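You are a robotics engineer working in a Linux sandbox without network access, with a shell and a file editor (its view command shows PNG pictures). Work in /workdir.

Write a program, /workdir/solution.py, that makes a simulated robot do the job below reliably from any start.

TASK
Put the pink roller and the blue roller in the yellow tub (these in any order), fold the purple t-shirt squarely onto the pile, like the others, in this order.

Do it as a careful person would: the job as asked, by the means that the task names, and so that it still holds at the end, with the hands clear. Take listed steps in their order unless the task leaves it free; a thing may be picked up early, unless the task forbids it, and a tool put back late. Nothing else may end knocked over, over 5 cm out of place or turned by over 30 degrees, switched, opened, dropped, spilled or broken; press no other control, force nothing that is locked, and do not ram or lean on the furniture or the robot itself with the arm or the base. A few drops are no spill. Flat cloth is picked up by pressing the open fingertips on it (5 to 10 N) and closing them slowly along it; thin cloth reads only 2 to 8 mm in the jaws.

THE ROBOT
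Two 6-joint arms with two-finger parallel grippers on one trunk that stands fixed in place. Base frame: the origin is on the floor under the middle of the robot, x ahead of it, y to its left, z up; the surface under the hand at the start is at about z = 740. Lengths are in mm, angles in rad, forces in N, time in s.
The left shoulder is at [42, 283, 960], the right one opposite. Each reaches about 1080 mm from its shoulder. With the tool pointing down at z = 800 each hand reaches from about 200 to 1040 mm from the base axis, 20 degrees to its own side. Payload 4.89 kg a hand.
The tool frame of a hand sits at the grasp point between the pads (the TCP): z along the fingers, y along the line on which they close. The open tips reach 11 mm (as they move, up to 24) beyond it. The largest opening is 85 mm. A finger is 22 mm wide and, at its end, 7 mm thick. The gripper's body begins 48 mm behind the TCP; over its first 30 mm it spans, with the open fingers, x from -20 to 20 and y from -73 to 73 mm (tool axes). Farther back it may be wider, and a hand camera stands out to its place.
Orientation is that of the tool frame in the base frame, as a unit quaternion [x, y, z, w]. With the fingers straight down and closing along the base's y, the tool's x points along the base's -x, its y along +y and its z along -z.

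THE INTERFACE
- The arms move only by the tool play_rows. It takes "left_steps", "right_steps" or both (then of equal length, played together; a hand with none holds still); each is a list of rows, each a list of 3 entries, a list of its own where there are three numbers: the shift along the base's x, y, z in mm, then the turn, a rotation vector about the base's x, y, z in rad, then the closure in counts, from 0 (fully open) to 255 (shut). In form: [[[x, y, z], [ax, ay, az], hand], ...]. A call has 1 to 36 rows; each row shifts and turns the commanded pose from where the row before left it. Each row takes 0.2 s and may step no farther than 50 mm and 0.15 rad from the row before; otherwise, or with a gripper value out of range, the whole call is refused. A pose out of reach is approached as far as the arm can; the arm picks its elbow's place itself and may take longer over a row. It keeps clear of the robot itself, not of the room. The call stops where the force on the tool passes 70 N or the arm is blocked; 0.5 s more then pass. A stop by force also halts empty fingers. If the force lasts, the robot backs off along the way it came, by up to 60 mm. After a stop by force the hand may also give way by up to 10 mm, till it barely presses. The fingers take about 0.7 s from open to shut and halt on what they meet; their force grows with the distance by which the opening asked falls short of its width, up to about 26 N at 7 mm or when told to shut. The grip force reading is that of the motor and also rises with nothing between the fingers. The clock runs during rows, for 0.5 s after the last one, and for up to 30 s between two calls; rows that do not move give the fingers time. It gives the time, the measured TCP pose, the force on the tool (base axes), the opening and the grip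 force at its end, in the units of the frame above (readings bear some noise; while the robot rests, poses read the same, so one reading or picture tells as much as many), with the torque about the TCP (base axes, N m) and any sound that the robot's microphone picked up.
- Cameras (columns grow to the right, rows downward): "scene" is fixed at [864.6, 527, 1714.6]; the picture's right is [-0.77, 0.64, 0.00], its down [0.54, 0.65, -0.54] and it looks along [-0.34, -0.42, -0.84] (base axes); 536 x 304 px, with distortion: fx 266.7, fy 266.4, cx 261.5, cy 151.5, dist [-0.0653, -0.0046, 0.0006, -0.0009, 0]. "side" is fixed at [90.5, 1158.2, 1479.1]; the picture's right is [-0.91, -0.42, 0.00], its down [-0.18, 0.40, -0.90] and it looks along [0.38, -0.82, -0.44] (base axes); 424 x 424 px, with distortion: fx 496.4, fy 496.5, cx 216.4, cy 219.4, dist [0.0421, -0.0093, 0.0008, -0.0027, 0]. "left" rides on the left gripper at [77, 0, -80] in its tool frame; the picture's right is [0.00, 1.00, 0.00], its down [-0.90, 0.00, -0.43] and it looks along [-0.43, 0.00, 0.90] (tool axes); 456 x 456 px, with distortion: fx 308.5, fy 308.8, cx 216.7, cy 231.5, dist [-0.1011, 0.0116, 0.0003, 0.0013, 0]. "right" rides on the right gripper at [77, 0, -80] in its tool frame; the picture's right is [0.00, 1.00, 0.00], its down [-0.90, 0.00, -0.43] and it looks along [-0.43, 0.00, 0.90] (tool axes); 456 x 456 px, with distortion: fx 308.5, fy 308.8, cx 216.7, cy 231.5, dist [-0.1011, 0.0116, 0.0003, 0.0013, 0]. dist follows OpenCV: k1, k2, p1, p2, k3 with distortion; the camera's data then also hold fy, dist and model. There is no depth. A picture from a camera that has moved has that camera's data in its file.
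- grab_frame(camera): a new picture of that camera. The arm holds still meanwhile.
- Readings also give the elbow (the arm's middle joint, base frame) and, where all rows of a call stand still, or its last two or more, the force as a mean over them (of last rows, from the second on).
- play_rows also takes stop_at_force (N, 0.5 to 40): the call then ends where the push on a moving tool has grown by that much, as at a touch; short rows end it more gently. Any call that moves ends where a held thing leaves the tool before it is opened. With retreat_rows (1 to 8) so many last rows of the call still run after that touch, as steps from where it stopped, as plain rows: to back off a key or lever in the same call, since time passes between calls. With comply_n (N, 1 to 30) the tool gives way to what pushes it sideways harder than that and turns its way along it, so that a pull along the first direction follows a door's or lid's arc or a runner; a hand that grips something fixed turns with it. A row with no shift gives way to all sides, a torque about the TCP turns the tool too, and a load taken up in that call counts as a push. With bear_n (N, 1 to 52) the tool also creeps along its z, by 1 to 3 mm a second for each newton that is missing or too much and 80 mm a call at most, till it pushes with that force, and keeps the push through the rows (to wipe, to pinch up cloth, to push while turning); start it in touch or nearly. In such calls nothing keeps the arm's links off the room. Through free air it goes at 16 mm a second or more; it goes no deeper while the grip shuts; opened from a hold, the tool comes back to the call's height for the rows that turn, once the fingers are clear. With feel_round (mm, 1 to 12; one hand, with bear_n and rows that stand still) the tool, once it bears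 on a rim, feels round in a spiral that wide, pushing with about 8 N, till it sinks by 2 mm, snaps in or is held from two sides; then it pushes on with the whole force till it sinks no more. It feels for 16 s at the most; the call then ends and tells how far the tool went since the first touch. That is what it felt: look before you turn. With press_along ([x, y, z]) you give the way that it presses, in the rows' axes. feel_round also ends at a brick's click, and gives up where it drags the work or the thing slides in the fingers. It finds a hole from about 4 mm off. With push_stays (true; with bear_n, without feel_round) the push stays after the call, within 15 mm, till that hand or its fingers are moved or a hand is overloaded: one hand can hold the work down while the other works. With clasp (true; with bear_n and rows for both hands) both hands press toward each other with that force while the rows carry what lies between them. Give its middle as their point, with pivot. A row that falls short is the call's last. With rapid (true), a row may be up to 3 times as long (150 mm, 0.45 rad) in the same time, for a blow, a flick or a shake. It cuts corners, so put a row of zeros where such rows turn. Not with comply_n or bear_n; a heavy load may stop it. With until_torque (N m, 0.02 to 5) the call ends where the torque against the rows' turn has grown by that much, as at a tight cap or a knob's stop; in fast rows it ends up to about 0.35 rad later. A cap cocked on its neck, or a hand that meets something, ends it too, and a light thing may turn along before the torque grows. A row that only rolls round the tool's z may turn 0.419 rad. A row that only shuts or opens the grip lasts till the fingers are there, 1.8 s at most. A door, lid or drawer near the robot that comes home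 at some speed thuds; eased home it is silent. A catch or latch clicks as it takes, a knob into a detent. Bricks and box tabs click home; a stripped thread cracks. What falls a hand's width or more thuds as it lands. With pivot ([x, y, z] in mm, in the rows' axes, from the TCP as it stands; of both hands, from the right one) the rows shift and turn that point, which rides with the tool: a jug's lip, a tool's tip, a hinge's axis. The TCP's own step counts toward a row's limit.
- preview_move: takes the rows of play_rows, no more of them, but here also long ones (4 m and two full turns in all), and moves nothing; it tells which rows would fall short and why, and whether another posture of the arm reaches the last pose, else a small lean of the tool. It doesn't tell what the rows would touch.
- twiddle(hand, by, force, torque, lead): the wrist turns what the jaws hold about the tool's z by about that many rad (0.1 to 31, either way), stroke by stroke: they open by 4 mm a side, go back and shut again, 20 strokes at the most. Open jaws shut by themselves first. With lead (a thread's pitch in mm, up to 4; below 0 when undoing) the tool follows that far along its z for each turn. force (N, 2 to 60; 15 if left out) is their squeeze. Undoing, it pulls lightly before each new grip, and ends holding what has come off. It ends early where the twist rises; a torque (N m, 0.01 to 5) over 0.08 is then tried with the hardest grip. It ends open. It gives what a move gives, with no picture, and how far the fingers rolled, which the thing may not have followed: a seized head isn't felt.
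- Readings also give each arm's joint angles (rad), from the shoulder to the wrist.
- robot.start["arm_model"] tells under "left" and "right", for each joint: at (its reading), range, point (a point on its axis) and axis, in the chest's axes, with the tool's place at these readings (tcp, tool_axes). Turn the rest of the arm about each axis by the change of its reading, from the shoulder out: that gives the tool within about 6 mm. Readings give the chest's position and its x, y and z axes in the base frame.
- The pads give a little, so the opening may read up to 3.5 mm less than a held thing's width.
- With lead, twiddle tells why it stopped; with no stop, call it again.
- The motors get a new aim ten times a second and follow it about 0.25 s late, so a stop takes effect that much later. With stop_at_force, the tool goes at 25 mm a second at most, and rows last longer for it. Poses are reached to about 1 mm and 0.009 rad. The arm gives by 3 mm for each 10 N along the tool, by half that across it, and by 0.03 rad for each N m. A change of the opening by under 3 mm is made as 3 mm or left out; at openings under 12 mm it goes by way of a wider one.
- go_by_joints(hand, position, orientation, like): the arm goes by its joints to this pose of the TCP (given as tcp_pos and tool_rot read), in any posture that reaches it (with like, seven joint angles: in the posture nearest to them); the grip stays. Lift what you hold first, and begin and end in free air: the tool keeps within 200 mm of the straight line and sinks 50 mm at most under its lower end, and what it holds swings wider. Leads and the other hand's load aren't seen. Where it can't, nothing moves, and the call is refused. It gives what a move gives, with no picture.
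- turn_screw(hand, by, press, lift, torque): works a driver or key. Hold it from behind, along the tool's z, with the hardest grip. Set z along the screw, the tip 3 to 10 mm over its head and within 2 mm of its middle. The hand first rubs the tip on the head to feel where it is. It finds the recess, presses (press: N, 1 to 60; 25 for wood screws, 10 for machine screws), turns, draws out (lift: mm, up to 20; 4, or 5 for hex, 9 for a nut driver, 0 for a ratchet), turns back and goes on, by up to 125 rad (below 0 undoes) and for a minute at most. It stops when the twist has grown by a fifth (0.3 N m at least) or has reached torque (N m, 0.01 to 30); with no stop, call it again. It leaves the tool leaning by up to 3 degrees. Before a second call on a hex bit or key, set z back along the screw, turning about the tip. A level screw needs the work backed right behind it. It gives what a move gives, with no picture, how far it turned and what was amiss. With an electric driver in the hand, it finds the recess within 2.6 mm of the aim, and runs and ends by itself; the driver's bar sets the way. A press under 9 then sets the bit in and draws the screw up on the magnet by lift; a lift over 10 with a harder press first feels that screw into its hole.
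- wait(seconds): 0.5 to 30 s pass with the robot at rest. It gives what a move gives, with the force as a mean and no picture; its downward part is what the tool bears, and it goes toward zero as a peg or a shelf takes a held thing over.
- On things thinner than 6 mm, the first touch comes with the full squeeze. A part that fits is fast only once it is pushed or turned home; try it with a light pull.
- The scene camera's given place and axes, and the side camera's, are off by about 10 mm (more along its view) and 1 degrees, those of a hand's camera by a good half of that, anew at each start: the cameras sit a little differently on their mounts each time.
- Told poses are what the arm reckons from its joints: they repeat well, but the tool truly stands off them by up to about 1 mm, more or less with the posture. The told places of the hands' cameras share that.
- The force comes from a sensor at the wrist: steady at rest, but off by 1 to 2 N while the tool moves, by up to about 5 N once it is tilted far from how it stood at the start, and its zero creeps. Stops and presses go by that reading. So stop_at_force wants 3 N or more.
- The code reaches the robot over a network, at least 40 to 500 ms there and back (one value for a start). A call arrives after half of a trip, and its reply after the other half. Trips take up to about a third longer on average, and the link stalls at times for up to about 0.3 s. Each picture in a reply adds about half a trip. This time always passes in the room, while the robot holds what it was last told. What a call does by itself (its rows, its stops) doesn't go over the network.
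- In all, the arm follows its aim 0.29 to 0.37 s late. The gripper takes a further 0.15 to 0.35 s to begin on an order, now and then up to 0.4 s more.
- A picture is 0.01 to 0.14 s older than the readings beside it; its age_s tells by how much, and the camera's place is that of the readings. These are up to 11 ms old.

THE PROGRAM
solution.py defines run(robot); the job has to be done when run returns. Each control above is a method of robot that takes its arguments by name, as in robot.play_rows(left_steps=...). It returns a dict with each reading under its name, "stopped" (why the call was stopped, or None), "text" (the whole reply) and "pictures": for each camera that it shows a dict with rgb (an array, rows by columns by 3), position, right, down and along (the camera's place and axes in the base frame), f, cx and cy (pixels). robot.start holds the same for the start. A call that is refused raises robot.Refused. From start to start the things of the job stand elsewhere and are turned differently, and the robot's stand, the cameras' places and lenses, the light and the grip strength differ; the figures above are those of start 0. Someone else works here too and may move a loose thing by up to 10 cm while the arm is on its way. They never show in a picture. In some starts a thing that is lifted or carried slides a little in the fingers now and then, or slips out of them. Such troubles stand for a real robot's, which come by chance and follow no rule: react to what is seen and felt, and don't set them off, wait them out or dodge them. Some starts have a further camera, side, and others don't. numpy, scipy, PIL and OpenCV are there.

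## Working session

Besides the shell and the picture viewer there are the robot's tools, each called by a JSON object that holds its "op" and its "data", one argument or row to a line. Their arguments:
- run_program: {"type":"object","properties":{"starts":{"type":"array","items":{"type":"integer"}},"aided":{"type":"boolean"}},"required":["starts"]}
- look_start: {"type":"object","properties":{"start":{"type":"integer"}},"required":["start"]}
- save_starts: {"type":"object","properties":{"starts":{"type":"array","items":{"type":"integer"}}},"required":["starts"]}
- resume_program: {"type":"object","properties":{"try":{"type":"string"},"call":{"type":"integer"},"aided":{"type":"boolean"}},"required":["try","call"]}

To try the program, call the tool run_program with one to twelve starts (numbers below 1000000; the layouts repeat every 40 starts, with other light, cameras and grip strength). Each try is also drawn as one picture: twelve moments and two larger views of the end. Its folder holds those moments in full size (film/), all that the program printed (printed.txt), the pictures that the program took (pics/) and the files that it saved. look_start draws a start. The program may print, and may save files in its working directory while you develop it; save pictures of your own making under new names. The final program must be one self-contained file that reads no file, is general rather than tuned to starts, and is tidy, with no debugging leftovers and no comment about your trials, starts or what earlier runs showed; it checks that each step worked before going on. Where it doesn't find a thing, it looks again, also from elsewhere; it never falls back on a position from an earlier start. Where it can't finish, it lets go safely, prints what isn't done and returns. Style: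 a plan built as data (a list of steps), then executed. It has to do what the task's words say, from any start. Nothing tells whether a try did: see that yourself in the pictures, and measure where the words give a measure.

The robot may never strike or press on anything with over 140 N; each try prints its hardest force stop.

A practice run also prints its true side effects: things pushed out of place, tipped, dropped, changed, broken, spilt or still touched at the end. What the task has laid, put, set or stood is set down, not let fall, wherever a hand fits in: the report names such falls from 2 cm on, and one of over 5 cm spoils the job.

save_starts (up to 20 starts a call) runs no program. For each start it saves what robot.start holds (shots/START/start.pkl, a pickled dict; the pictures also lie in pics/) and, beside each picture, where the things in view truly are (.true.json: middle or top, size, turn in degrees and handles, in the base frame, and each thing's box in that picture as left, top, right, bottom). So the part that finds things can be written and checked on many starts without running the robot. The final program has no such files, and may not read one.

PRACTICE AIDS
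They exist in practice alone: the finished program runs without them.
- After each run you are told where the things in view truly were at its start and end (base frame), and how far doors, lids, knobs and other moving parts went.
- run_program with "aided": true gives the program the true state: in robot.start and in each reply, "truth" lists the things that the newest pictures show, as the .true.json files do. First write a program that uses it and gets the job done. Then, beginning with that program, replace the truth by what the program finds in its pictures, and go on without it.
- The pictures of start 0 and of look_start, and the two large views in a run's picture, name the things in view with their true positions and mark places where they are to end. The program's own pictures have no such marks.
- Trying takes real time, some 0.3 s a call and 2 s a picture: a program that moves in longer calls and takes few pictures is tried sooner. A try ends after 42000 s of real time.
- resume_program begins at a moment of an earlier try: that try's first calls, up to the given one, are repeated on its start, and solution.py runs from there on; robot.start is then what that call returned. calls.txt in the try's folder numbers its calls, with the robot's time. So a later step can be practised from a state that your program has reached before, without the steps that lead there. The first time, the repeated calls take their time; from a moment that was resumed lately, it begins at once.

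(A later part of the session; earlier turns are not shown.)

```bash
cd /workdir && wc -l src/*.py dev/*.py && cat src/p1.py
```

```text
    30 src/dev_head.py
   351 src/p1.py
   274 src/p2.py
   367 src/p3.py
   313 src/p4.py
    12 dev/build.py
    62 dev/cal.py
    27 dev/cam.py
    36 dev/e1.py
    45 dev/e2.py
     9 dev/e3.py
    55 dev/e4.py
    17 dev/e5.py
    13 dev/e6.py
    28 dev/e7.py
    21 dev/e8.py
   151 dev/lib0.py
    32 dev/mock.py
    13 dev/o1.py
     7 dev/off.py
    14 dev/sheet.py
  1336 dev/sol.py
    29 dev/states.py
    15 dev/t1.py
    13 dev/tab.py
    27 dev/x1.py
    20 dev/x2.py
    20 dev/x3.py
  3337 total
"""Put two rollers in a tub, then fold a t-shirt onto a pile of folded ones.

Lengths are in mm, angles in rad, all in the base frame. A pose is
[x, y, z, yaw, lean_x, lean_y]: where the shut fingertips are, the turn about
the vertical (0 closes along y), and how far the fingers point away from
straight down toward x and y.
"""
import itertools
from collections import namedtuple

import cv2
import numpy as np
from scipy import ndimage, optimize
from scipy.spatial.transform import Rotation

HANDS = ("left", "right")
SIDE = {"left": 1, "right": -1}
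OTHER = {"left": "right", "right": "left"}
QUARTER = np.pi / 2
TABLE_Z = 740.0
FINGER = 23.8                       # shut fingertips beyond the TCP
CAMERA = np.array([77.0, 0.0, -80.0 - FINGER])
POINTING_DOWN = Rotation.from_quat([0, 1, 0, 0])


class Setback(Exception):
    """A step did not work out and is to be tried again."""


class Spoilt(Setback):
    """What earlier steps achieved is lost; the plan says where to take it up again."""


# ---------------------------------------------------------------- geometry

def unit(v):
    return np.asarray(v, float) / max(np.linalg.norm(v), 1e-9)


def heading(angle):
    return np.array([np.cos(angle), np.sin(angle)])


def angle_of(v):
    return float(np.arctan2(v[1], v[0]))


def turned(points, angle):
    c, s = np.cos(angle), np.sin(angle)
    return np.asarray(points, float) @ np.array([[c, s], [-s, c]])


def nearest_turn(angle, near=0.0, period=np.pi):
    return near + (angle - near + period / 2) % period - period / 2


def pose(xy, height, yaw=0.0, lean=(0.0, 0.0)):
    """A pose with the shut fingertips this high over the table."""
    return np.array([xy[0], xy[1], TABLE_Z + height, yaw, lean[0], lean[1]], float)


def shifted(p, dx=0.0, dy=0.0, dz=0.0):
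    return p + np.array([dx, dy, dz, 0, 0, 0])


def rotation_of(p):
    return Rotation.from_rotvec([p[5], -p[4], 0]) * Rotation.from_euler("z", p[3]) * POINTING_DOWN


def along_fingers(p):
    return rotation_of(p).apply([0, 0, 1])


def camera_pose(xy, height, pitch=-0.3, yaw=0.0):
    """The pose that puts the hand's camera there; at pitch -0.44 it looks straight down."""
    p = pose(xy, height, yaw, pitch * heading(yaw))
    p[:3] -= rotation_of(p).apply(CAMERA)
    return p


def tip_shortfall(opening):
    """How much shorter the fingers are at this opening than when shut."""
    return float(np.interp(opening, [20, 40, 60, 85], [0, 1.7, 5.3, 13.1]))


def shoulder(hand):
    return np.array([60.0, 420.0 * SIDE[hand]])


def wrist_of(hand, p):
    """The wrist as seen from the shoulder, and the direction in which the arm is swung."""
    wrist = p[:3] - (242 + FINGER) * along_fingers(p) - [*shoulder(hand), 960]
    return wrist, angle_of(wrist) + SIDE[hand] * np.arcsin(min(1, 133.3 / np.hypot(*wrist[:2])))


def in_reach(hand, p, span=800.0):
    """Whether the arm can bridge to this pose's wrist without folding onto itself."""
    wrist, swing = wrist_of(hand, p)
    normal = np.array([-np.sin(swing), np.cos(swing), 0])
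    joint = wrist - 100 * unit(np.cross(along_fingers(p), normal))
    return np.hypot(*wrist[:2]) > 310 and np.linalg.norm(joint - normal * (joint @ normal)) < span


def leaned(hand, p, outward=None, most=1.3):
    """The pose with its fingers leaning as far outward, or inward, as reaching it needs."""
    outward = unit(p[:2] - shoulder(hand)) if outward is None else outward
    if np.linalg.norm(p[:2] - shoulder(hand)) < 480:
        outward = -outward
    for amount in np.arange(0, most + 0.01, 0.025):
        q = np.r_[p[:4], p[4:] + amount * outward]
        if in_reach(hand, q) or np.hypot(*q[4:]) > 1.35:
            break
    return q


def with_tips(p, opening):
    """The pose that has the lowest edge of the open fingertips where p has the shut ones."""
    rise = np.abs(rotation_of(p).as_matrix()[2, :2]) @ [11, opening / 2]
    return shifted(p, *(tip_shortfall(opening) * along_fingers(p) + [0, 0, rise]))


def view_of(hand, xy, height):
    """A pose, as nearly overhead as reach allows, whose picture has xy in its clear middle."""
    for pitch in np.arange(-0.17, 0.8, 0.04):
        p = camera_pose((xy[0] - height * np.tan(pitch + 0.17), xy[1]), height, pitch)
        if in_reach(hand, p):
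            break
    return p


def raised(hand, p, height):
    """The pose, taken up to this height if it is lower."""
    return leaned(hand, shifted(p, dz=max(0.0, TABLE_Z + height - p[2])))


def each(make, hands=HANDS):
    return {hand: make(hand) for hand in hands}


# ---------------------------------------------------------------- pictures

UNKNOWN, WOOD, PURPLE, PINK, BLUE, YELLOW, GREEN, PALE = range(8)


class Eye:
    """What has been learnt about one hand camera: its colour cast and its seat on the mount."""

    def __init__(self):
        self.wood = []
        self.offset = np.zeros(6)

    def colours(self, rgb):
        """A colour name for each pixel, from its tint relative to the table's wood."""
        light = np.log(cv2.GaussianBlur(rgb.astype(np.float32), (0, 0), 1.0) + 2)
        red, blue = light[..., 0] - light[..., 1], light[..., 2] - light[..., 1]
        bright = light.max(2)
        woody = (red - blue > 0.17) & (red - blue < 0.65) & (blue < -0.05) & (bright > 3.8)
        if woody.mean() > 0.15 or not self.wood:
            self.wood.append([np.median(a[woody]) for a in (red, blue, bright)])
        red0, blue0, bright0 = np.median(self.wood, axis=0)
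        red, blue = red - red0, blue - blue0
        rules = [(bright < bright0 - 1.35, UNKNOWN),
                 (blue < -0.35, YELLOW),
                 ((blue > 0.33) & (red > -0.08) & (red < 0.6 * blue - 0.1), PURPLE),
                 ((blue > 0.3) & (red < -0.13), BLUE),
                 ((blue > 0.15) & (red > 0.11), PINK),
                 ((blue < 0.17) & (red < -0.16), GREEN),
                 ((blue < 0.085) & (abs(red) < 0.09), WOOD),
                 (bright > bright0 - 0.6, PALE)]
        return np.select(*zip(*rules), UNKNOWN)

    def calibrate(self, pictures):
        """Find the offset with which the rays to the same spots in several pictures meet."""
        features = [p.features() for p in pictures]
        pairs = [(i, j, features[i][0][best.queryIdx], features[j][0][best.trainIdx])
                 for i, j in itertools.combinations(range(len(pictures)), 2)
                 if min(len(features[i][0]), len(features[j][0])) > 1
                 for best, second in cv2.BFMatcher().knnMatch(features[i][1], features[j][1], k=2)
                 if best.distance < 0.8 * second.distance]
        if len(pairs) < 12:
            return
        first, second, ray1, ray2 = map(np.array, zip(*pairs))
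        scale = np.repeat([5.0, 0.009], 3)

        def misses(x):
            origins, axes = map(np.array, zip(*[p.mounted(x * scale) for p in pictures]))
            a = np.einsum("nij,nj->ni", axes[first], ray1)
            b = np.einsum("nij,nj->ni", axes[second], ray2)
            base, normal = origins[second] - origins[first], np.cross(a, b)
            spread = np.linalg.norm(normal, axis=1) + 1e-9
            along = [(np.cross(base, r) * normal).sum(1) / spread ** 2 for r in (b, a)]
            gap = (base * normal).sum(1) / spread / np.hypot(*along) * pictures[0].focal[0]
            return gap, origins[first, 2] + along[0] * a[:, 2] - TABLE_Z, spread

        x = np.zeros(6)
        gap, height, spread = misses(x)
        usable = (abs(gap) < 10) & (height > -40) & (height < 110) & (spread > 0.1)
        for noise in (3.0, 1.0, 0.5):
            x = optimize.least_squares(lambda x: np.r_[misses(x)[0][usable] / noise, 0.6 * x],
                                       x, loss="cauchy").x
        self.offset = x * scale
        note("calibrated", x, usable.sum())


class Picture:
    """A hand camera's picture with its colours and its geometry."""

    def __init__(self, shot, eye):
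        self.eye, self.rgb = eye, np.asarray(shot["rgb"])
        self.told_origin = np.asarray(shot["position"], float)
        self.told_axes = np.stack([shot["right"], shot["down"], shot["along"]], 1)
        self.focal = np.array([shot["f"], shot.get("fy", shot["f"])])
        self.middle = np.array([shot["cx"], shot["cy"]])
        self.distortion = np.asarray(shot.get("dist", np.zeros(5)), float)
        self.colour = eye.colours(self.rgb)

    def mounted(self, offset=None):
        offset = self.eye.offset if offset is None else offset
        return (self.told_origin + self.told_axes @ offset[:3],
                self.told_axes @ Rotation.from_rotvec(offset[3:]).as_matrix())

    def own_rays(self, pixels):
        plain = (np.asarray(pixels, float).reshape(-1, 1, 2) - self.middle) / self.focal
        plain = cv2.undistortPoints(plain, np.eye(3), self.distortion).reshape(-1, 2)
        rays = np.c_[plain, np.ones(len(plain))]
        return rays / np.linalg.norm(rays, axis=1, keepdims=True)

    def places(self, mask, height):
        """Where the masked pixels lie if they are this high over the table."""
        if not mask.any():
            return np.zeros((0, 2))
        origin, axes = self.mounted()
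        rays = self.own_rays(np.argwhere(mask)[:, ::-1]) @ axes.T
        return origin[:2] + rays[:, :2] * (TABLE_Z + height - origin[2]) / np.minimum(rays[:, 2:], -0.05)

    def pixels(self, xy, height):
        origin, axes = self.mounted()
        seen = (np.concatenate([xy, np.full_like(xy[..., :1], TABLE_Z + height)], -1) - origin) @ axes
        plain = np.clip(seen[..., :2] / np.maximum(seen[..., 2:], 1.0), -1.2, 1.2)
        r2 = (plain ** 2).sum(-1, keepdims=True)
        return plain * (1 + self.distortion[0] * r2 + self.distortion[1] * r2 ** 2) * self.focal + self.middle

    def mask(self, *colours):
        return np.isin(self.colour, colours)

    def blobs(self, *colours, least=60):
        """The connected patches of these colours, the largest first."""
        mask = ndimage.binary_closing(np.pad(self.mask(*colours), 3, mode="edge"), iterations=2)
        labels, _ = ndimage.label(ndimage.binary_opening(mask, iterations=1)[3:-3, 3:-3])
        sizes = np.bincount(labels.ravel())[1:]
        return [ndimage.binary_fill_holes(labels == i + 1) for i in np.argsort(-sizes)[:6] if sizes[i] >= least]

    def outline(self, blob):
        """The blob's edge pixels, as far as it stands against the table."""
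        table = ndimage.binary_opening(self.mask(WOOD), iterations=3)
        edge = blob & ~ndimage.binary_erosion(blob, border_value=1)
        return edge & ndimage.binary_dilation(table, iterations=7)

    def features(self):
        grey = cv2.cvtColor(self.rgb, cv2.COLOR_RGB2GRAY)
        grey = np.clip(grey * (190 / np.percentile(grey, 90)), 0, 255).astype(np.uint8)
        clear = np.ones(grey.shape, np.uint8)
        clear[265:, :175] = clear[265:, 285:] = clear[425:] = 0      # the fingers
        sift = cv2.SIFT_create(600, contrastThreshold=0.012, enable_precise_upscale=True)
        points, descriptors = sift.detectAndCompute(grey, clear)
        return (self.own_rays([p.pt for p in points]) if points else []), descriptors


# ---------------------------------------------------------------- the arms

class Rig:
    """Moves the hands through poses and keeps track of what they were last told."""

    def __init__(self, robot):
        self.robot, self.reading = robot, robot.start
        self.eyes = each(lambda hand: Eye())
        self.aim = each(self.measured)
        self.jaws = each(self.opening)

    def measured(self, hand, near=0.0):
        turn = Rotation.from_quat(self.reading[hand + "_tool_rot"])
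        axis = turn.apply([0, 0, 1])
        lean = unit(axis[:2]) * np.arctan2(np.hypot(*axis[:2]), -axis[2])
        upright = Rotation.from_rotvec([lean[1], -lean[0], 0]).inv() * turn * POINTING_DOWN.inv()
        yaw = nearest_turn(upright.as_rotvec()[2], near, 2 * np.pi)
        return np.r_[self.reading[hand + "_tcp_pos"] + FINGER * axis, yaw, lean]

    def opening(self, hand):
        return self.reading[hand + "_opening"]

    def force(self, hand):
        return np.array(self.reading[hand + "_ft_force"], float)

    def look(self, hand):
        return Picture(self.robot.grab_frame(camera=hand)["pictures"][hand], self.eyes[hand])

    def rows(self, legs, hands):
        """Cut straight legs into rows; gives each hand's rows and the poses they lead to."""
        rows, poses = each(lambda hand: [], hands), each(lambda hand: [self.aim[hand]], hands)
        jaws = dict(self.jaws)
        for leg in legs:
            jaws.update(leg.get("jaws", {}))
            change = each(lambda hand: leg.get(hand, poses[hand][-1]) - poses[hand][-1], hands)
            need = max(max(np.linalg.norm(c[:3]) / leg.get("step", 46), np.linalg.norm(c[3:]) / 0.135)
                       for c in change.values())
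            count = max(leg.get("rows", 1), int(np.ceil(need - 1e-6)))
            for hand, _ in itertools.product(hands, range(count)):
                a = poses[hand][-1]
                b = a + change[hand] / count
                shift = b[:3] - a[:3] - FINGER * (along_fingers(b) - along_fingers(a))
                turn = (rotation_of(b) * rotation_of(a).inv()).as_rotvec()
                closure = int(np.clip(round(255 * (1 - jaws[hand] / 85)), 0, 255))
                rows[hand].append([shift.tolist(), turn.tolist(), closure])
                poses[hand].append(b)
        return rows, poses

    def attempt(self, *legs, **options):
        """Move through the legs; gives None, or why the move ended early.

        A leg maps hands to poses; "jaws" maps hands to openings, "step" is the
        longest row and "rows" the least number of them.
        """
        hands = [h for h in HANDS if any(h in leg or h in leg.get("jaws", {}) for leg in legs)]
        rows, poses = self.rows(legs, hands)
        for first in range(0, len(rows[hands[0]]), 36):
            part = each(lambda hand: rows[hand][first:first + 36], hands)
            self.reading = self.robot.play_rows(**{h + "_steps": part[h] for h in hands}, **options)
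            why = self.reading["stopped"] or ("out of reach" if "out of reach" in self.reading["text"] else None)
            for hand in hands:
                told = poses[hand][first + len(part[hand])]
                there = self.measured(hand, told[3] if not why else (told[3] + self.aim[hand][3]) / 2)
                slack = 3 + 0.35 * np.linalg.norm(self.force(hand))
                astray = why or np.linalg.norm(there[:3] - told[:3]) > slack
                self.aim[hand] = there if astray else told
                closures = [row[2] for row in part[hand]]
                ordered = 85 * (1 - closures[-1] / 255)
                if not why or len(set(closures)) == 1:
                    self.jaws[hand] = ordered
            if why:
                return why
        return None

    def go(self, *legs, **options):
        why = self.attempt(*legs, **options)
        if why:
            raise Setback("the move ended early: " + why)

    def holds(self, hand):
        return self.jaws[hand] < 1 and self.opening(hand) > 0.8
```

```bash
cd /workdir && cat src/p2.py
```

```text
# ---------------------------------------------------------------- the room

Box = namedtuple("Box", "centre yaw half")      # half[0] lies along heading(yaw)
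TUB_LEVELS = ((50, 0), (25, 2), (2, 5))         # (height, inset) of a thing's outline
PILE_LEVELS = ((34, 3), (22, 0), (8, 0))
LOADED_LEVELS = ((55, 3), (45, 0), (8, 0))
PILE_HEIGHT = 41
ROLLER_RADIUS = 16.5
BASKET_RIM = 60


def outside(box, points, rounding=12):
    """How far points lie outside a box; below 0 inside."""
    over = abs(turned(points - box.centre, -box.yaw)) - box.half + rounding
    return np.linalg.norm(np.maximum(over, 0), axis=-1) + np.minimum(over.max(-1), 0) - rounding


def bounding_box(points):
    """The smallest box round the points, with its long side first."""
    centre, size, degrees = cv2.minAreaRect(points.astype(np.float32))
    yaw = np.radians(degrees) + (QUARTER if size[0] < size[1] else 0)
    return Box(np.array(centre), nearest_turn(yaw), np.array([max(size), min(size)]) / 2)


def squared(box):
    """The same box, told by the side that is nearest to the x axis."""
    yaw = nearest_turn(box.yaw, 0, QUARTER)
    return Box(box.centre, yaw, box.half[::-1] if abs(np.sin(yaw - box.yaw)) > 0.5 else box.half)


def corners(box):
    return box.centre + turned(box.half * [[1, 1], [1, -1], [-1, -1], [-1, 1]], box.yaw)


def fit_box(picture, blob, levels, half=None):
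    """The upright box whose outline in the picture is the blob's, and how far it misses."""
    edge = picture.outline(blob)
    if edge.sum() < 60:
        return None, np.inf
    rims = [(picture.places(edge, height), inset) for height, inset in levels]
    guess = bounding_box(picture.places(blob, levels[0][0]))

    def box_of(x):
        return Box(x[:2], x[2] / 100, x[3:] if half is None else half)

    def misses(x):
        return np.min([outside(box_of(x), rim) + inset for rim, inset in rims], axis=0)

    fits = [optimize.least_squares(misses, np.r_[guess.centre, 100 * yaw, guess.half if half is None else []],
                                   loss="soft_l1", f_scale=2.0, max_nfev=40)
            for yaw in ([guess.yaw] if half is None else [guess.yaw, guess.yaw + QUARTER])]
    best = min(fits, key=lambda fit: fit.cost)
    return box_of(best.x), float(np.mean(abs(best.fun)))


def area(points):
    return cv2.contourArea(cv2.convexHull(points.astype(np.float32)))


def find_blob(pictures, colours, height, least, most, near=None, avoid=None):
    """The picture and blob that show a thing of these colours and this area best."""
    found = []
    for picture in pictures:
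        for blob in picture.blobs(*colours):
            points = picture.places(blob, height)
            if least < area(points) < most and (avoid is None or outside(avoid, points.mean(0)) > 15):
                away = 0 if near is None else np.linalg.norm(points.mean(0) - near)
                found.append((area(points) / most - away / 100, picture, blob))
    return max(found, key=lambda f: f[0])[1:] if found else (None, None)


def table_top(pictures):
    return np.vstack([p.places(blob, 0) for p in pictures for blob in p.blobs(WOOD, least=3000)])


def table_edge(pictures):
    """The x of the table's edge in front of the robot."""
    wood = table_top(pictures)
    strips = [wood[abs(wood[:, 1] - y) < 15, 0] for y in range(-240, 241, 30)]
    return float(np.median([strip.min() for strip in strips if len(strip)]))


def table_end(pictures, x):
    """The y up to which the table is seen to go on to the right."""
    wood = table_top(pictures)
    strips = [wood[abs(wood[:, 0] - x - ahead) < 15, 1] for ahead in range(-270, 91, 30)]
    return float(np.median([strip.min() for strip in strips if len(strip)]))


class Job:
    """What is known about the table and the things on it."""

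    def __init__(self, robot):
        self.rig = Rig(robot)
        self.edge = None            # x of the table's near edge
        self.wall = None            # y of its right end
        self.middle = 0.0           # y of its free part
        self.tub = self.pile = self.pile_home = self.basket = None
        self.rollers = {}           # colour: where it was last seen
        self.frame = None           # how the shirt lies once it is spread out
        self.length = None

    def rest(self, hand):
        """A pose that is out of the other arm's way."""
        return pose((self.edge / 2 + 330, self.middle + 430 * SIDE[hand]), 330)

    def look_down(self, hand, xy, height=400):
        """A picture from above; the other hand, if it is empty, goes out of the way."""
        rig = self.rig
        goals = {h: view_of(h, xy, height) if h == hand else self.rest(h) for h in HANDS if h == hand or not rig.holds(h)}
        rig.go(each(lambda h: raised(h, rig.aim[h], 110), goals), {**goals, "jaws": {hand: 85}})
        return rig.look(hand)

    def search(self, what, colours, height, least, most, near, avoid=None, hand="right"):
        """Find a thing with a hand's camera, looking round if it is not where it was."""
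        spots = [near] + [(self.edge + ahead, y * SIDE[hand]) for y in (400, 100) for ahead in (150, 400)]
        for spot in spots:
            for _ in range(3):
                picture = self.look_down(hand, (spot[0], max(spot[1], self.wall + 215)))
                picture, blob = find_blob([picture], colours, height, least, most, spot, avoid)
                if picture is None:
                    break
                there = picture.places(blob, height).mean(0)
                if np.linalg.norm(there - spot) < 60:
                    return picture, blob
                spot = there
        raise Setback(f"the {what} is not to be seen")

    def find_tub(self):
        picture, blob = self.search("tub", [YELLOW], 45, 6000, 40000, self.tub.centre)
        self.tub = fit_box(picture, blob, TUB_LEVELS)[0] or self.tub
        note("tub", self.tub)
        return picture

    def find_heap(self, near):
        """Where the crumpled shirt is thickest; the basket is noted if it lies in that."""
        picture, blob = self.search("shirt", [PURPLE], 45, 6000, 250000, near, hand="left")
        depth = ndimage.distance_transform_edt(blob)
        thick = picture.places(depth > 0.8 * depth.max(), 45)
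        heap = thick[np.argmin(np.linalg.norm(thick - thick.mean(0), axis=1))]
        for patch in picture.blobs(PURPLE, PALE, least=3000):
            if (patch & blob).any() and patch.sum() > 1.4 * blob.sum() and outside(self.basket, heap) < 110:
                rim = picture.places(patch, BASKET_RIM)
                self.basket = squared(bounding_box(rim[np.linalg.norm(rim - heap, axis=1) < 230]))
        note("basket", self.basket, "heap", heap)
        return heap

    def find_pile(self, loaded=False):
        colours = [PINK, GREEN] + [PURPLE] * loaded
        picture, blob = self.search("pile", colours, 30, 25000, 90000, self.pile.centre)
        self.pile = squared(fit_box(picture, blob, LOADED_LEVELS if loaded else PILE_LEVELS)[0] or self.pile)
        note("pile", self.pile)
        return picture


def survey(job):
    """Look the table over from several sides, calibrate the cameras and find the things."""
    rig = job.rig
    pictures = each(lambda hand: [])

    def take(make):
        rig.go({**each(make), "jaws": each(lambda hand: 85)})
        for hand in HANDS:
            pictures[hand].append(rig.look(hand))

    take(lambda hand: camera_pose((430, 290 * SIDE[hand] - 40), 510))
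    edge = table_edge(pictures["left"] + pictures["right"])
    take(lambda hand: camera_pose((min(edge + 330, 740), 335 * SIDE[hand] - 35), 490, -0.1))
    take(lambda hand: pose((edge + 250, 230 * SIDE[hand]), 316, QUARTER * SIDE[hand]))
    take(lambda hand: pose((edge + 200, 330 * SIDE[hand]), 236))
    take(lambda hand: pose((edge + 250, 330 * SIDE[hand]), 336, -1.2 * SIDE[hand], (-0.15, 0.2 * SIDE[hand])))
    take(lambda hand: view_of(hand, (edge + 90, 200 * SIDE[hand] - 40), 430))
    for hand in HANDS:
        rig.eyes[hand].calibrate(pictures[hand])
    locate(job, pictures)


def locate(job, pictures):
    """Set down where the table's edge, the tub, the pile, the rollers and the basket are."""
    job.edge = table_edge([pictures[hand][-1] for hand in HANDS])

    def roughly(colours, height, least, most, avoid=None):
        picture, blob = find_blob(pictures["right"], colours, height, least, most, avoid=avoid)
        points = np.array([(job.edge + 250, -400.0)]) if picture is None else picture.places(blob, height)
        return bounding_box(points)

    job.tub = roughly([YELLOW], 45, 4000, 40000)
    job.pile = roughly([PINK, GREEN], 30, 15000, 90000)
    job.wall = table_end(pictures["right"], job.pile.centre[0])
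    job.wall = min(job.wall, table_end([job.find_pile()], job.pile.centre[0]))
    job.pile_home = job.pile
    for colour in (PINK, BLUE):
        job.rollers[colour] = roughly([colour], ROLLER_RADIUS, 900, 3200, job.pile).centre
    picture, blob = find_blob(pictures["left"], [PURPLE], 45, 8000, 200000)
    job.basket = bounding_box(np.array([(job.edge + 390, 350.0)]) if picture is None else picture.places(blob, 45))
    note("edge", job.edge, "wall", job.wall, "tub", job.tub, "rollers", job.rollers, "shirt", job.basket)


# ---------------------------------------------------------------- the rollers

def roller_in(picture, colour, near):
    """The roller of this colour as a box, or None."""
    picture, blob = find_blob([picture], [colour], ROLLER_RADIUS, 800, 3400, near)
    if picture is None:
        return None
    points = picture.places(blob, ROLLER_RADIUS)
    box = bounding_box(points)
    return Box(points.mean(0), box.yaw, box.half) if box.half[1] > 9 else None


def in_tub(job, picture, colour):
    """Where this colour shows within the tub's rim, or None."""
    points = picture.places(picture.mask(colour), ROLLER_RADIUS + 4)
    points = points[outside(job.tub, points) < 0]
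    return points.mean(0) if len(points) > 150 else None


def pick_roller(job, colour):
    rig = job.rig
    picture, blob = job.search("roller", [colour], ROLLER_RADIUS, 800, 3400, job.rollers[colour], job.pile)
    roller = roller_in(picture, colour, picture.places(blob, ROLLER_RADIUS).mean(0))
    for _ in range(4):
        if roller is None:
            raise Setback("the roller is no longer there")
        above = pose(roller.centre, 75, nearest_turn(roller.yaw, 0.3))
        rig.go({"right": above, "jaws": {"right": 52}})
        job.rollers[colour] = roller.centre
        roller = roller_in(rig.look("right"), colour, roller.centre)
        note("roller", roller)
        if roller and np.linalg.norm(roller.centre - above[:2]) < 15:
            break
    else:
        raise Setback("the roller does not lie still")
    yaw = nearest_turn(roller.yaw, above[3])
    rig.go({"right": pose(roller.centre, 42, yaw)})
    rig.go({"right": pose(roller.centre, 4, yaw)}, stop_at_force=8)
    rig.go({"jaws": {"right": 0}})
    if abs(rig.opening("right") - 2 * ROLLER_RADIUS) > 6:
        raise Setback("the roller is not in the jaws")


def put_roller(job, colour):
    """Lay a roller in the tub, beside one that may lie there already."""
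    rig = job.rig
    picture = job.find_tub()
    if in_tub(job, picture, colour) is not None:
        return
    there = in_tub(job, picture, PINK + BLUE - colour)
    end = 1 if there is None else -np.sign((there - job.tub.centre) @ heading(job.tub.yaw))
    pick_roller(job, colour)
    for _ in range(3):
        yaw = nearest_turn(job.tub.yaw + QUARTER)
        spot = job.tub.centre + end * heading(job.tub.yaw) * (job.tub.half[0] - 48)
        rig.go({"right": np.r_[rig.aim["right"][:2], TABLE_Z + 70, rig.aim["right"][3:]]},
               {"right": pose(job.tub.centre + 25 * heading(yaw), 85, yaw)})
        picture = rig.look("right")
        blob = next(iter(picture.blobs(YELLOW, least=1500)), None)
        box, miss = (None, np.inf) if blob is None else fit_box(picture, blob, TUB_LEVELS, job.tub.half)
        note("tub again", box, miss)
        if box is None:
            raise Setback("the tub is no longer there")
        if np.linalg.norm(box.centre - job.tub.centre) < 10 or miss > 3:
            break
        job.tub = Box(box.centre, nearest_turn(box.yaw, job.tub.yaw), box.half)
    rig.go({"right": pose(spot, 70, yaw)}, {"right": pose(spot, 58, yaw)})
    rig.attempt({"right": pose(spot, 9, yaw)}, stop_at_force=6)
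    if rig.aim["right"][2] > TABLE_Z + 24 and rig.opening("right") > 20:
        rig.attempt({"right": pose(job.tub.centre, 70, yaw)})
        rig.attempt({"right": pose(job.tub.centre, 9, yaw)}, stop_at_force=6)
    rig.go({"jaws": {"right": 43}}, {"right": shifted(rig.aim["right"], dz=90)})
    if in_tub(job, job.find_tub(), colour) is None:
        raise Setback("the roller is not in the tub")
```

```bash
cd /workdir && cat src/p3.py
```

```text
# ---------------------------------------------------------------- handling cloth

PINCH_FORCE = 6.5
CELL = 2.0


class Cloth:
    """A map of the table from above that tells where the shirt lies and where it does not."""

    def __init__(self, pictures, low, high, height=4):
        self.low = np.asarray(low, float)
        grid = np.stack(np.meshgrid(*[np.arange(a, b, CELL) for a, b in zip(low, high)], indexing="ij"), -1)
        self.grid = grid
        votes = np.zeros(grid.shape[:2] + (3,), np.float32)
        for picture in pictures:
            purple = picture.mask(PURPLE)
            cloth = ndimage.binary_fill_holes(purple)
            motif = cloth & picture.mask(PALE, PINK, WOOD)
            bare = ndimage.binary_dilation(picture.mask(WOOD, YELLOW, PINK, GREEN), iterations=2) & ~cloth
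            bare |= ndimage.binary_opening(picture.mask(PALE), iterations=5) & ~cloth
            at = picture.pixels(grid, height).astype(np.float32)
            seen = cv2.remap(np.dstack([cloth, bare, motif]).astype(np.float32), at[..., 0], at[..., 1], cv2.INTER_LINEAR)
            away = ((grid - picture.mounted()[0][:2]) ** 2).sum(-1, keepdims=True)
            votes += seen / (1 + away / 250 ** 2) ** 2
        total = votes[..., 0] + votes[..., 1]
        self.known = total > 0.02
        labels, count = ndimage.label(ndimage.binary_opening(self.known & (votes[..., 0] > votes[..., 1])))
        self.mask = labels == 1 + np.argmax(np.bincount(labels.ravel(), minlength=2)[1:])
        self.motif = self.mask & (votes[..., 2] > 0.4 * total)
        self.points = grid[self.mask]
        self.area = len(self.points) * CELL ** 2
        self.depth = CELL * (ndimage.distance_transform_edt(self.mask) - ndimage.distance_transform_edt(~self.mask))

    def inside(self, xy):
        """How far points lie inside the shirt's outline."""
        at = (np.asarray(xy, float).reshape(-1, 2) - self.low) / CELL
        return ndimage.map_coordinates(self.depth, at.T, order=1, mode="nearest").reshape(np.shape(xy)[:-1])

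    def inward(self, xy, radius=55):
        """The way from a point on the outline into the cloth."""
        return unit(self.points[np.linalg.norm(self.points - xy, axis=1) < radius].mean(0) - xy)


def cloth_in(job, pictures, height=4):
    cloth = Cloth(pictures, (job.edge - 60, job.middle - 640), (job.edge + 700, job.middle + 560), height)
    if cloth.area < 4000:
        raise Spoilt("the shirt is not to be seen on the table")
    return cloth


def look_at_shirt(job, distances=(130, 390), height=4):
    """Map the shirt with both cameras."""
    rig, pictures = job.rig, []
    legs = [each(lambda hand: raised(hand, rig.aim[hand], 110))]
    for ahead in distances:
        views = each(lambda hand: view_of(hand, (job.edge + ahead, job.middle + 140 * SIDE[hand]), 460))
        rig.go(*legs, {**views, "jaws": each(lambda hand: 85)})
        pictures += [rig.look(hand) for hand in HANDS]
        legs = []
    note("LOOKED", len(pictures), job.edge, job.middle)
    return cloth_in(job, pictures, height)


def pinch_pose(hand, xy, closing, near=None):
    """A pose on the table that closes along this direction, or as nearly as reach allows.

    It leans only across the line of closing, so that both fingertips touch.
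    """
    near = -0.5 * SIDE[hand] if near is None else near
    for centre in (near, 2.4 * SIDE[hand]):
        for turn in sorted(np.arange(-1.5, 1.6, 0.15), key=abs):
            yaw = nearest_turn(angle_of(closing) - QUARTER + turn, centre)
            camera_under = heading(yaw) @ (xy - shoulder(hand)) > 0
            p = leaned(hand, pose(xy, 0, yaw), heading(yaw) * (1 if camera_under else -1), 0.5 if camera_under else 0.85)
            if in_reach(hand, p) and abs(wrist_of(hand, p)[1] + yaw) < 2.75:
                return p
    return None


def pinch(job, spots, opening=40, other_rests=True):
    """Press the open fingertips on the cloth and close them along it."""
    rig = job.rig
    if any(spot is None for spot in spots.values()):
        raise Spoilt("the cloth is out of reach")
    floor = max(PILE_HEIGHT if outside(job.pile, spot[:2]) < 5 else 0 for spot in spots.values())

    def tips_at(height):
        return each(lambda h: with_tips(shifted(spots[h], dz=floor + height), opening), spots)

    aside = each(job.rest, [h for h in HANDS if h not in spots and other_rests])
    rig.go({**aside, **each(lambda h: raised(h, spots[h], floor + 110), spots), "jaws": each(lambda h: opening, spots)},
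           tips_at(24))
    zero = each(lambda h: rig.force(h)[2], spots)
    rig.attempt(tips_at(3), stop_at_force=12)
    for _ in range(7):
        push = each(lambda h: rig.force(h)[2] - zero[h], spots)
        deeper = each(lambda h: shifted(rig.aim[h], dz=-np.clip(0.3 * (PINCH_FORCE - push[h]), -4, 3)
                                        - (1.0 if push[h] < 1.5 else 0.0)), spots)
        if all(2 < force < 14 for force in push.values()):
            break
        rig.go(deeper)
    else:
        raise Setback("the fingers do not bear on the cloth")
    rise = 0.6 * tip_shortfall(opening)
    rig.go(deeper, {**each(lambda h: shifted(deeper[h], dz=rise), spots), "jaws": each(lambda h: 0, spots)})
    check_hold(rig, spots)


def pinch_pair(job, points, closing, opening=40):
    """Pinch with both hands, their cameras turned away from each other."""
    turn = angle_of(points["left"] - points["right"]) - QUARTER
    pinch(job, each(lambda h: pinch_pose(h, points[h], closing, turn - QUARTER * SIDE[h])), opening)


def check_hold(rig, hands):
    for hand in hands:
        if not rig.holds(hand):
            raise Setback(f"the {hand} hand has no cloth")


def let_go(job):
    """Set down whatever the hands hold, open them and take them up."""
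    rig = job.rig
    holders = [hand for hand in HANDS if rig.holds(hand)]
    for hand in holders:
        now = rig.aim[hand]
        if now[2] > TABLE_Z + 130 and rig.opening(hand) < 25:
            over = np.array([job.edge + 200, job.middle + 110 * SIDE[hand] * (len(holders) - 1)])
            rig.attempt({hand: leaned(hand, pose(over + [60, 0], now[2] - TABLE_Z, now[3])),
                         **each(job.rest, [h for h in HANDS if h not in holders])})
            rig.attempt({hand: leaned(hand, pose(over, 110, now[3]))})
        if rig.aim[hand][2] > TABLE_Z + 25:
            low = 4 if rig.opening(hand) > 25 else 25
            rig.attempt({hand: np.r_[rig.aim[hand][:2], TABLE_Z + low, rig.aim[hand][3:]]}, stop_at_force=5)
    rig.attempt({"jaws": each(lambda hand: max(rig.jaws[hand], 45))})
    rig.attempt(each(lambda hand: raised(hand, rig.aim[hand], 130)))


# ---------------------------------------------------------------- spreading the shirt out

Frame = namedtuple("Frame", "origin down")      # the collar's middle and the way to the hem
# Half of the shirt's top edge as (across, down) from the collar's middle, and its play.
NECK = np.array([(0, 15), (20, 13), (38, 8), (50, 3), (57, 1), (63, 7), (70, 14), (85, 19), (105, 26), (125, 32)], float)
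NECK_PLAY = np.array([6, 6, 5, 4, 3, 3, 3, 5, 8, 12], float)
CHEST = np.array([(0, 50), (60, 55), (100, 70), (0, 95), (60, 105)], float)
SHIRT_LENGTH, SHIRT_WIDTH, SHIRT_DIAGONAL = 475, 340, 570


def mirrored(points):
    return np.vstack([points, points * [-1, 1]])


def place(frame, uv):
    """The place on the table of a point given across and down the shirt."""
    uv = np.asarray(uv, float)
    return frame.origin + uv[..., :1] * turned(frame.down, QUARTER) + uv[..., 1:] * frame.down


def on_shirt(frame, points):
    return turned(points - frame.origin, -angle_of(frame.down))[..., ::-1]


def find_collar(cloth):
    """The frame of the stretch of outline that looks most like the collar, or None."""
    rim = max(cv2.findContours(cloth.mask.astype(np.uint8), cv2.RETR_EXTERNAL, cv2.CHAIN_APPROX_NONE)[0], key=len)
    rim = cloth.grid[rim[:, 0, 1], rim[:, 0, 0]]
    first = np.repeat(rim, 40, axis=0)
    second = rim[(np.arange(len(rim))[:, None] + np.arange(36, 76)).ravel() % len(rim)]
    chord = np.linalg.norm(second - first, axis=1)
    fits = (chord > 98) & (chord < 130)
    if cloth.area < 75000 or not fits.any():
        return None
    origin, chord = (first + second)[fits] / 2, chord[fits]
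    down = turned((second - first)[fits] / chord[:, None], QUARTER)
    frames = Frame(origin[:, None], down[:, None])
    neck = mirrored(NECK)
    wider = (chord[:, None, None] / 2 - 57) * np.clip(neck[:, :1] / 57, -1, 1) * [1, 0]
    miss = cloth.inside(place(frames, neck + wider)) / np.tile(NECK_PLAY, 2)
    bare = np.maximum(0, 10 - cloth.inside(place(frames, mirrored(CHEST)))) / 10
    cost = np.minimum(miss ** 2, 9).mean(1) + np.minimum(bare, 2).mean(1)
    best = np.argmin(cost)
    note("collar", origin[best], down[best], cost[best], "area", cloth.area)
    return Frame(origin[best], down[best]) if cost[best] < 1.9 else None


def covered(cloth, frame, half, top, bottom):
    """The share of this part of the frame that has cloth on it."""
    uv = np.stack(np.meshgrid(np.arange(-half, half + 1, 5), np.arange(top, bottom + 1, 5)), -1)
    return float((cloth.inside(place(frame, uv)) > 0).mean())


def lie_of(cloth, collar):
    """Frame and length of a shirt that lies open, and its flaw: below 1 it is fit for folding."""
    uv = on_shirt(collar, cloth.points)
    lower = uv[:, 1] > 330
    if not lower.any():
        return collar, 0.0, np.inf
    ends = [cloth.points[lower][np.argmax(uv[lower] @ [side, 1])] for side in (1, -1)]
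    axis, hem = np.mean(ends, axis=0) - collar.origin, ends[0] - ends[1]
    frame, length = Frame(collar.origin, unit(axis)), np.linalg.norm(axis)
    uv = on_shirt(frame, cloth.points)
    flaws = [(SHIRT_LENGTH - length) / 22,
             (SHIRT_WIDTH - np.linalg.norm(hem)) / 28,
             abs(unit(hem) @ frame.down) / 0.09,
             abs(turned(collar.down, QUARTER) @ frame.down) / 0.15,
             (1 - covered(cloth, frame, 150, 60, length - 15)) / 0.025,
             (SHIRT_WIDTH / 2 + 90 - min(uv[:, 0].max(), -uv[:, 0].min())) / 70]
    note("lie", frame, length, np.array(flaws), "motif", cloth.motif.sum() * CELL ** 2)
    return frame, length, max(flaws)


def shoulder_points(cloth, collar, widest):
    """Points just inside both shoulders, as far apart as they lie in the open."""
    uv = on_shirt(collar, cloth.points)
    for across in range(widest, 80, -15):
        tops = [uv[(abs(uv[:, 0] - side * across) < 3) & (uv[:, 1] < 120), 1] for side in (1, -1)]
        if all(len(top) and abs(top.min() - across / 3.8) < 18 for top in tops):
            points = [place(collar, (side * across, top.min() + 10)) for side, top in zip((1, -1), tops)]
            if all(cloth.inside(point + 20 * collar.down) > 12 for point in points):
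                return dict(zip(HANDS, sorted(points, key=lambda p: -p[1])))
    return None


def free_corner(job, cloth, farthest):
    """A point to take the shirt by: its most pointed corner, or the one farthest from the robot."""
    hull = cv2.convexHull(cloth.points.astype(np.float32))[:, 0].astype(float)
    hull = hull[(outside(job.tub, hull) > 20) & (outside(job.basket, hull) > 20) & (hull[:, 0] > job.edge - 10)]
    if not len(hull):
        raise Spoilt("no corner of the shirt lies free")
    bulk = np.array([(np.linalg.norm(cloth.points - p, axis=1) < 60).mean() * cloth.area for p in hull])
    return hull[np.argmin(bulk - (25 * hull[:, 0] if farthest else 0))]


def pinch_corner(job, hand, cloth, corner, other_rests=True):
    inward = cloth.inward(corner)
    point = corner + 20 * inward
    point[0] = max(point[0], job.edge + 24)
    note("corner", hand, corner, inward)
    pinch(job, {hand: pinch_pose(hand, point, inward, -0.2 * SIDE[hand])}, other_rests=other_rests)


def trail(job, hand, length, height):
    """Let the shirt hang from one hand and draw it out, so that its lowest corner lies alone."""
    rig = job.rig
    tail = np.array([job.edge + 220 + 60 * SIDE[hand], job.middle - 180 * SIDE[hand]])
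    end = tail + unit([-0.3 * SIDE[hand], SIDE[hand]]) * (length + 40 - height)
    now, yaw = rig.aim[hand], -0.3 * SIDE[hand]
    rig.go({hand: leaned(hand, shifted(now, dz=0.45 * length)), OTHER[hand]: job.rest(OTHER[hand])},
           {hand: leaned(hand, pose((now[:2] + tail) / 2, length + 30, yaw))},
           {hand: leaned(hand, pose(tail, length + 15, yaw)), "step": 36},
           {hand: leaned(hand, pose(end, height, yaw)), "step": 40})
    check_hold(rig, [hand])
    return tail, end


def catch_tail(job, hand, tail, head, other_rests):
    """Pinch the corner of the drawn-out shirt that lies farthest from its head."""
    cloth = cloth_in(job, [job.look_down(hand, tail + 20 * unit(tail - head))])
    points = cloth.points[(cloth.points - head) @ unit(tail - head) > (0 if other_rests else 190)]
    if not len(points):
        raise Setback("the shirt has no tail")
    pinch_corner(job, hand, cloth, points[np.argmax(np.linalg.norm(points - head, axis=1))], other_rests)


def lay(job, near, span, drop=440):
    """Hang the shirt taut between both hands and lay it out toward the robot."""
    rig = job.rig
    between = rig.aim["left"][:3] - rig.aim["right"][:3]
    yaw = each(lambda h: rig.aim[h][3] - angle_of(between) + QUARTER)

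    def both(ahead, width, height, lean=0.0):
        return each(lambda h: leaned(h, pose((job.edge + ahead, job.middle + SIDE[h] * width / 2), height, yaw[h], (lean, 0))))

    width = min(np.linalg.norm(between), span) - 15
    rig.go(each(lambda h: leaned(h, shifted(rig.aim[h], dz=60))), both(340, width, drop + 40, 0.2))
    check_hold(rig, HANDS)
    taut = rig.attempt(each(lambda h: shifted(rig.aim[h], dy=SIDE[h] * (span + 15 - width) / 2)), stop_at_force=3)
    check_hold(rig, HANDS)
    width = rig.aim["left"][1] - rig.aim["right"][1] - (5 if taut else 0)
    note("width", width, bool(taut))
    path = [{**both(near + (drop + 10) * f, width, 11 + (drop - 3) * f, 0.3 * f), "step": 40} for f in (1, 0.66, 0.33, 0)]
    rig.go(*path)
    check_hold(rig, HANDS)
    rig.go({"jaws": each(lambda h: 40)}, each(lambda h: leaned(h, shifted(rig.aim[h], dx=-20, dz=60))))


def open_from_corner(job, hand):
    """With one corner in this hand, take the opposite one too and lay the shirt out between them."""
    catch_tail(job, OTHER[hand], *trail(job, hand, SHIRT_DIAGONAL, 160), other_rests=False)
    lay(job, 50, SHIRT_DIAGONAL + 10)


def choose_middle(job):
    """The shirt is worked on between the tub and the basket, as near the robot's middle as may be."""
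    low = corners(job.tub)[:, 1].max() + 300
    high = corners(job.basket)[:, 1].min() - 215
    job.middle = float(np.clip(0, low, high)) if low < high else (low + high) / 2
    note("middle", job.middle, low, high)


def grab_heap(job, heap):
    """Take a handful of the crumpled shirt with the left hand."""
    rig = job.rig
    spot = pinch_pose("left", heap, np.array([0, 1.0]))
    if spot is not None and outside(job.basket, heap) < -60:
        rig.go({"left": raised("left", spot, 130), "right": job.rest("right")}, {"left": shifted(spot, dz=22), "step": 30})
        rig.go({"jaws": {"left": 0}})
        if rig.holds("left"):
            return
    pinch(job, {"left": spot}, 60)


def take_out(job):
    """Bring the crumpled shirt to the free part of the table and open it out a first time."""
    rig = job.rig
    heap = job.find_heap(job.basket.centre if job.frame is None else (job.edge + 280, job.middle))
    choose_middle(job)
    grab_heap(job, heap)
    if np.linalg.norm(job.pile.centre - job.pile_home.centre) > 45:
        aside = np.array([job.edge + 110, job.middle + 150])
        rig.go({"left": leaned("left", shifted(rig.aim["left"], dz=400))}, {"left": leaned("left", pose(aside, 400))},
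               {"left": leaned("left", pose(aside, 70))})
        let_go(job)
        return_pile(job, loaded=False)
        grab_heap(job, job.find_heap(aside))
    tail, head = trail(job, "left", 370, 70)
    rig.go({"jaws": {"left": 60}})
    catch_tail(job, "left", tail, head, other_rests=True)
    open_from_corner(job, "left")


def spread_out(job):
    """Go on until the shirt lies flat on its front, with its collar toward the robot."""
    shoulder_lays = blind_tries = 0
    for _ in range(14):
        cloth = look_at_shirt(job)
        if outside(job.basket, cloth.points.mean(0)) < 0:
            raise Spoilt("the shirt lies in the basket")
        collar = find_collar(cloth)
        points = collar and shoulder_points(cloth, collar, (140, 140, 110)[shoulder_lays % 3])
        if not points or shoulder_lays > 4:
            corner = free_corner(job, cloth, (cloth.area > 78000) != (blind_tries % 3 == 2))
            hand = "left" if corner[1] > (cloth.points[:, 1].min() + cloth.points[:, 1].max()) / 2 else "right"
            pinch_corner(job, hand, cloth, corner)
            open_from_corner(job, hand)
            shoulder_lays, blind_tries = 0, blind_tries + 1
            continue
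        frame, length, flaw = lie_of(cloth, collar)
        collar_near = collar.down[0] > 0.9
        if collar_near and cloth.motif.sum() * CELL ** 2 > 500:
            # It lies on its back: the hands have to change sides.
            hand = "right" if job.middle < 0 else "left"
            pinch(job, {hand: pinch_pose(hand, points[OTHER[hand]], collar.down)})
            open_from_corner(job, hand)
            shoulder_lays = 0
            continue
        in_place = frame.down[0] > 0.985 and abs(place(frame, (0, length / 2))[1] - job.middle) < 30 \
            and -25 < frame.origin[0] - job.edge < 50
        if in_place and flaw < 1 + 0.25 * max(0, shoulder_lays - 1):
            job.frame, job.length = frame, length
            return
        pinch_pair(job, points, collar.down)
        lay(job, float(np.interp(job.edge, [450, 550], [62, 40])), np.linalg.norm(points["left"] - points["right"]) + 25)
        shoulder_lays += 1
    raise Setback("the shirt does not come to lie flat")
```

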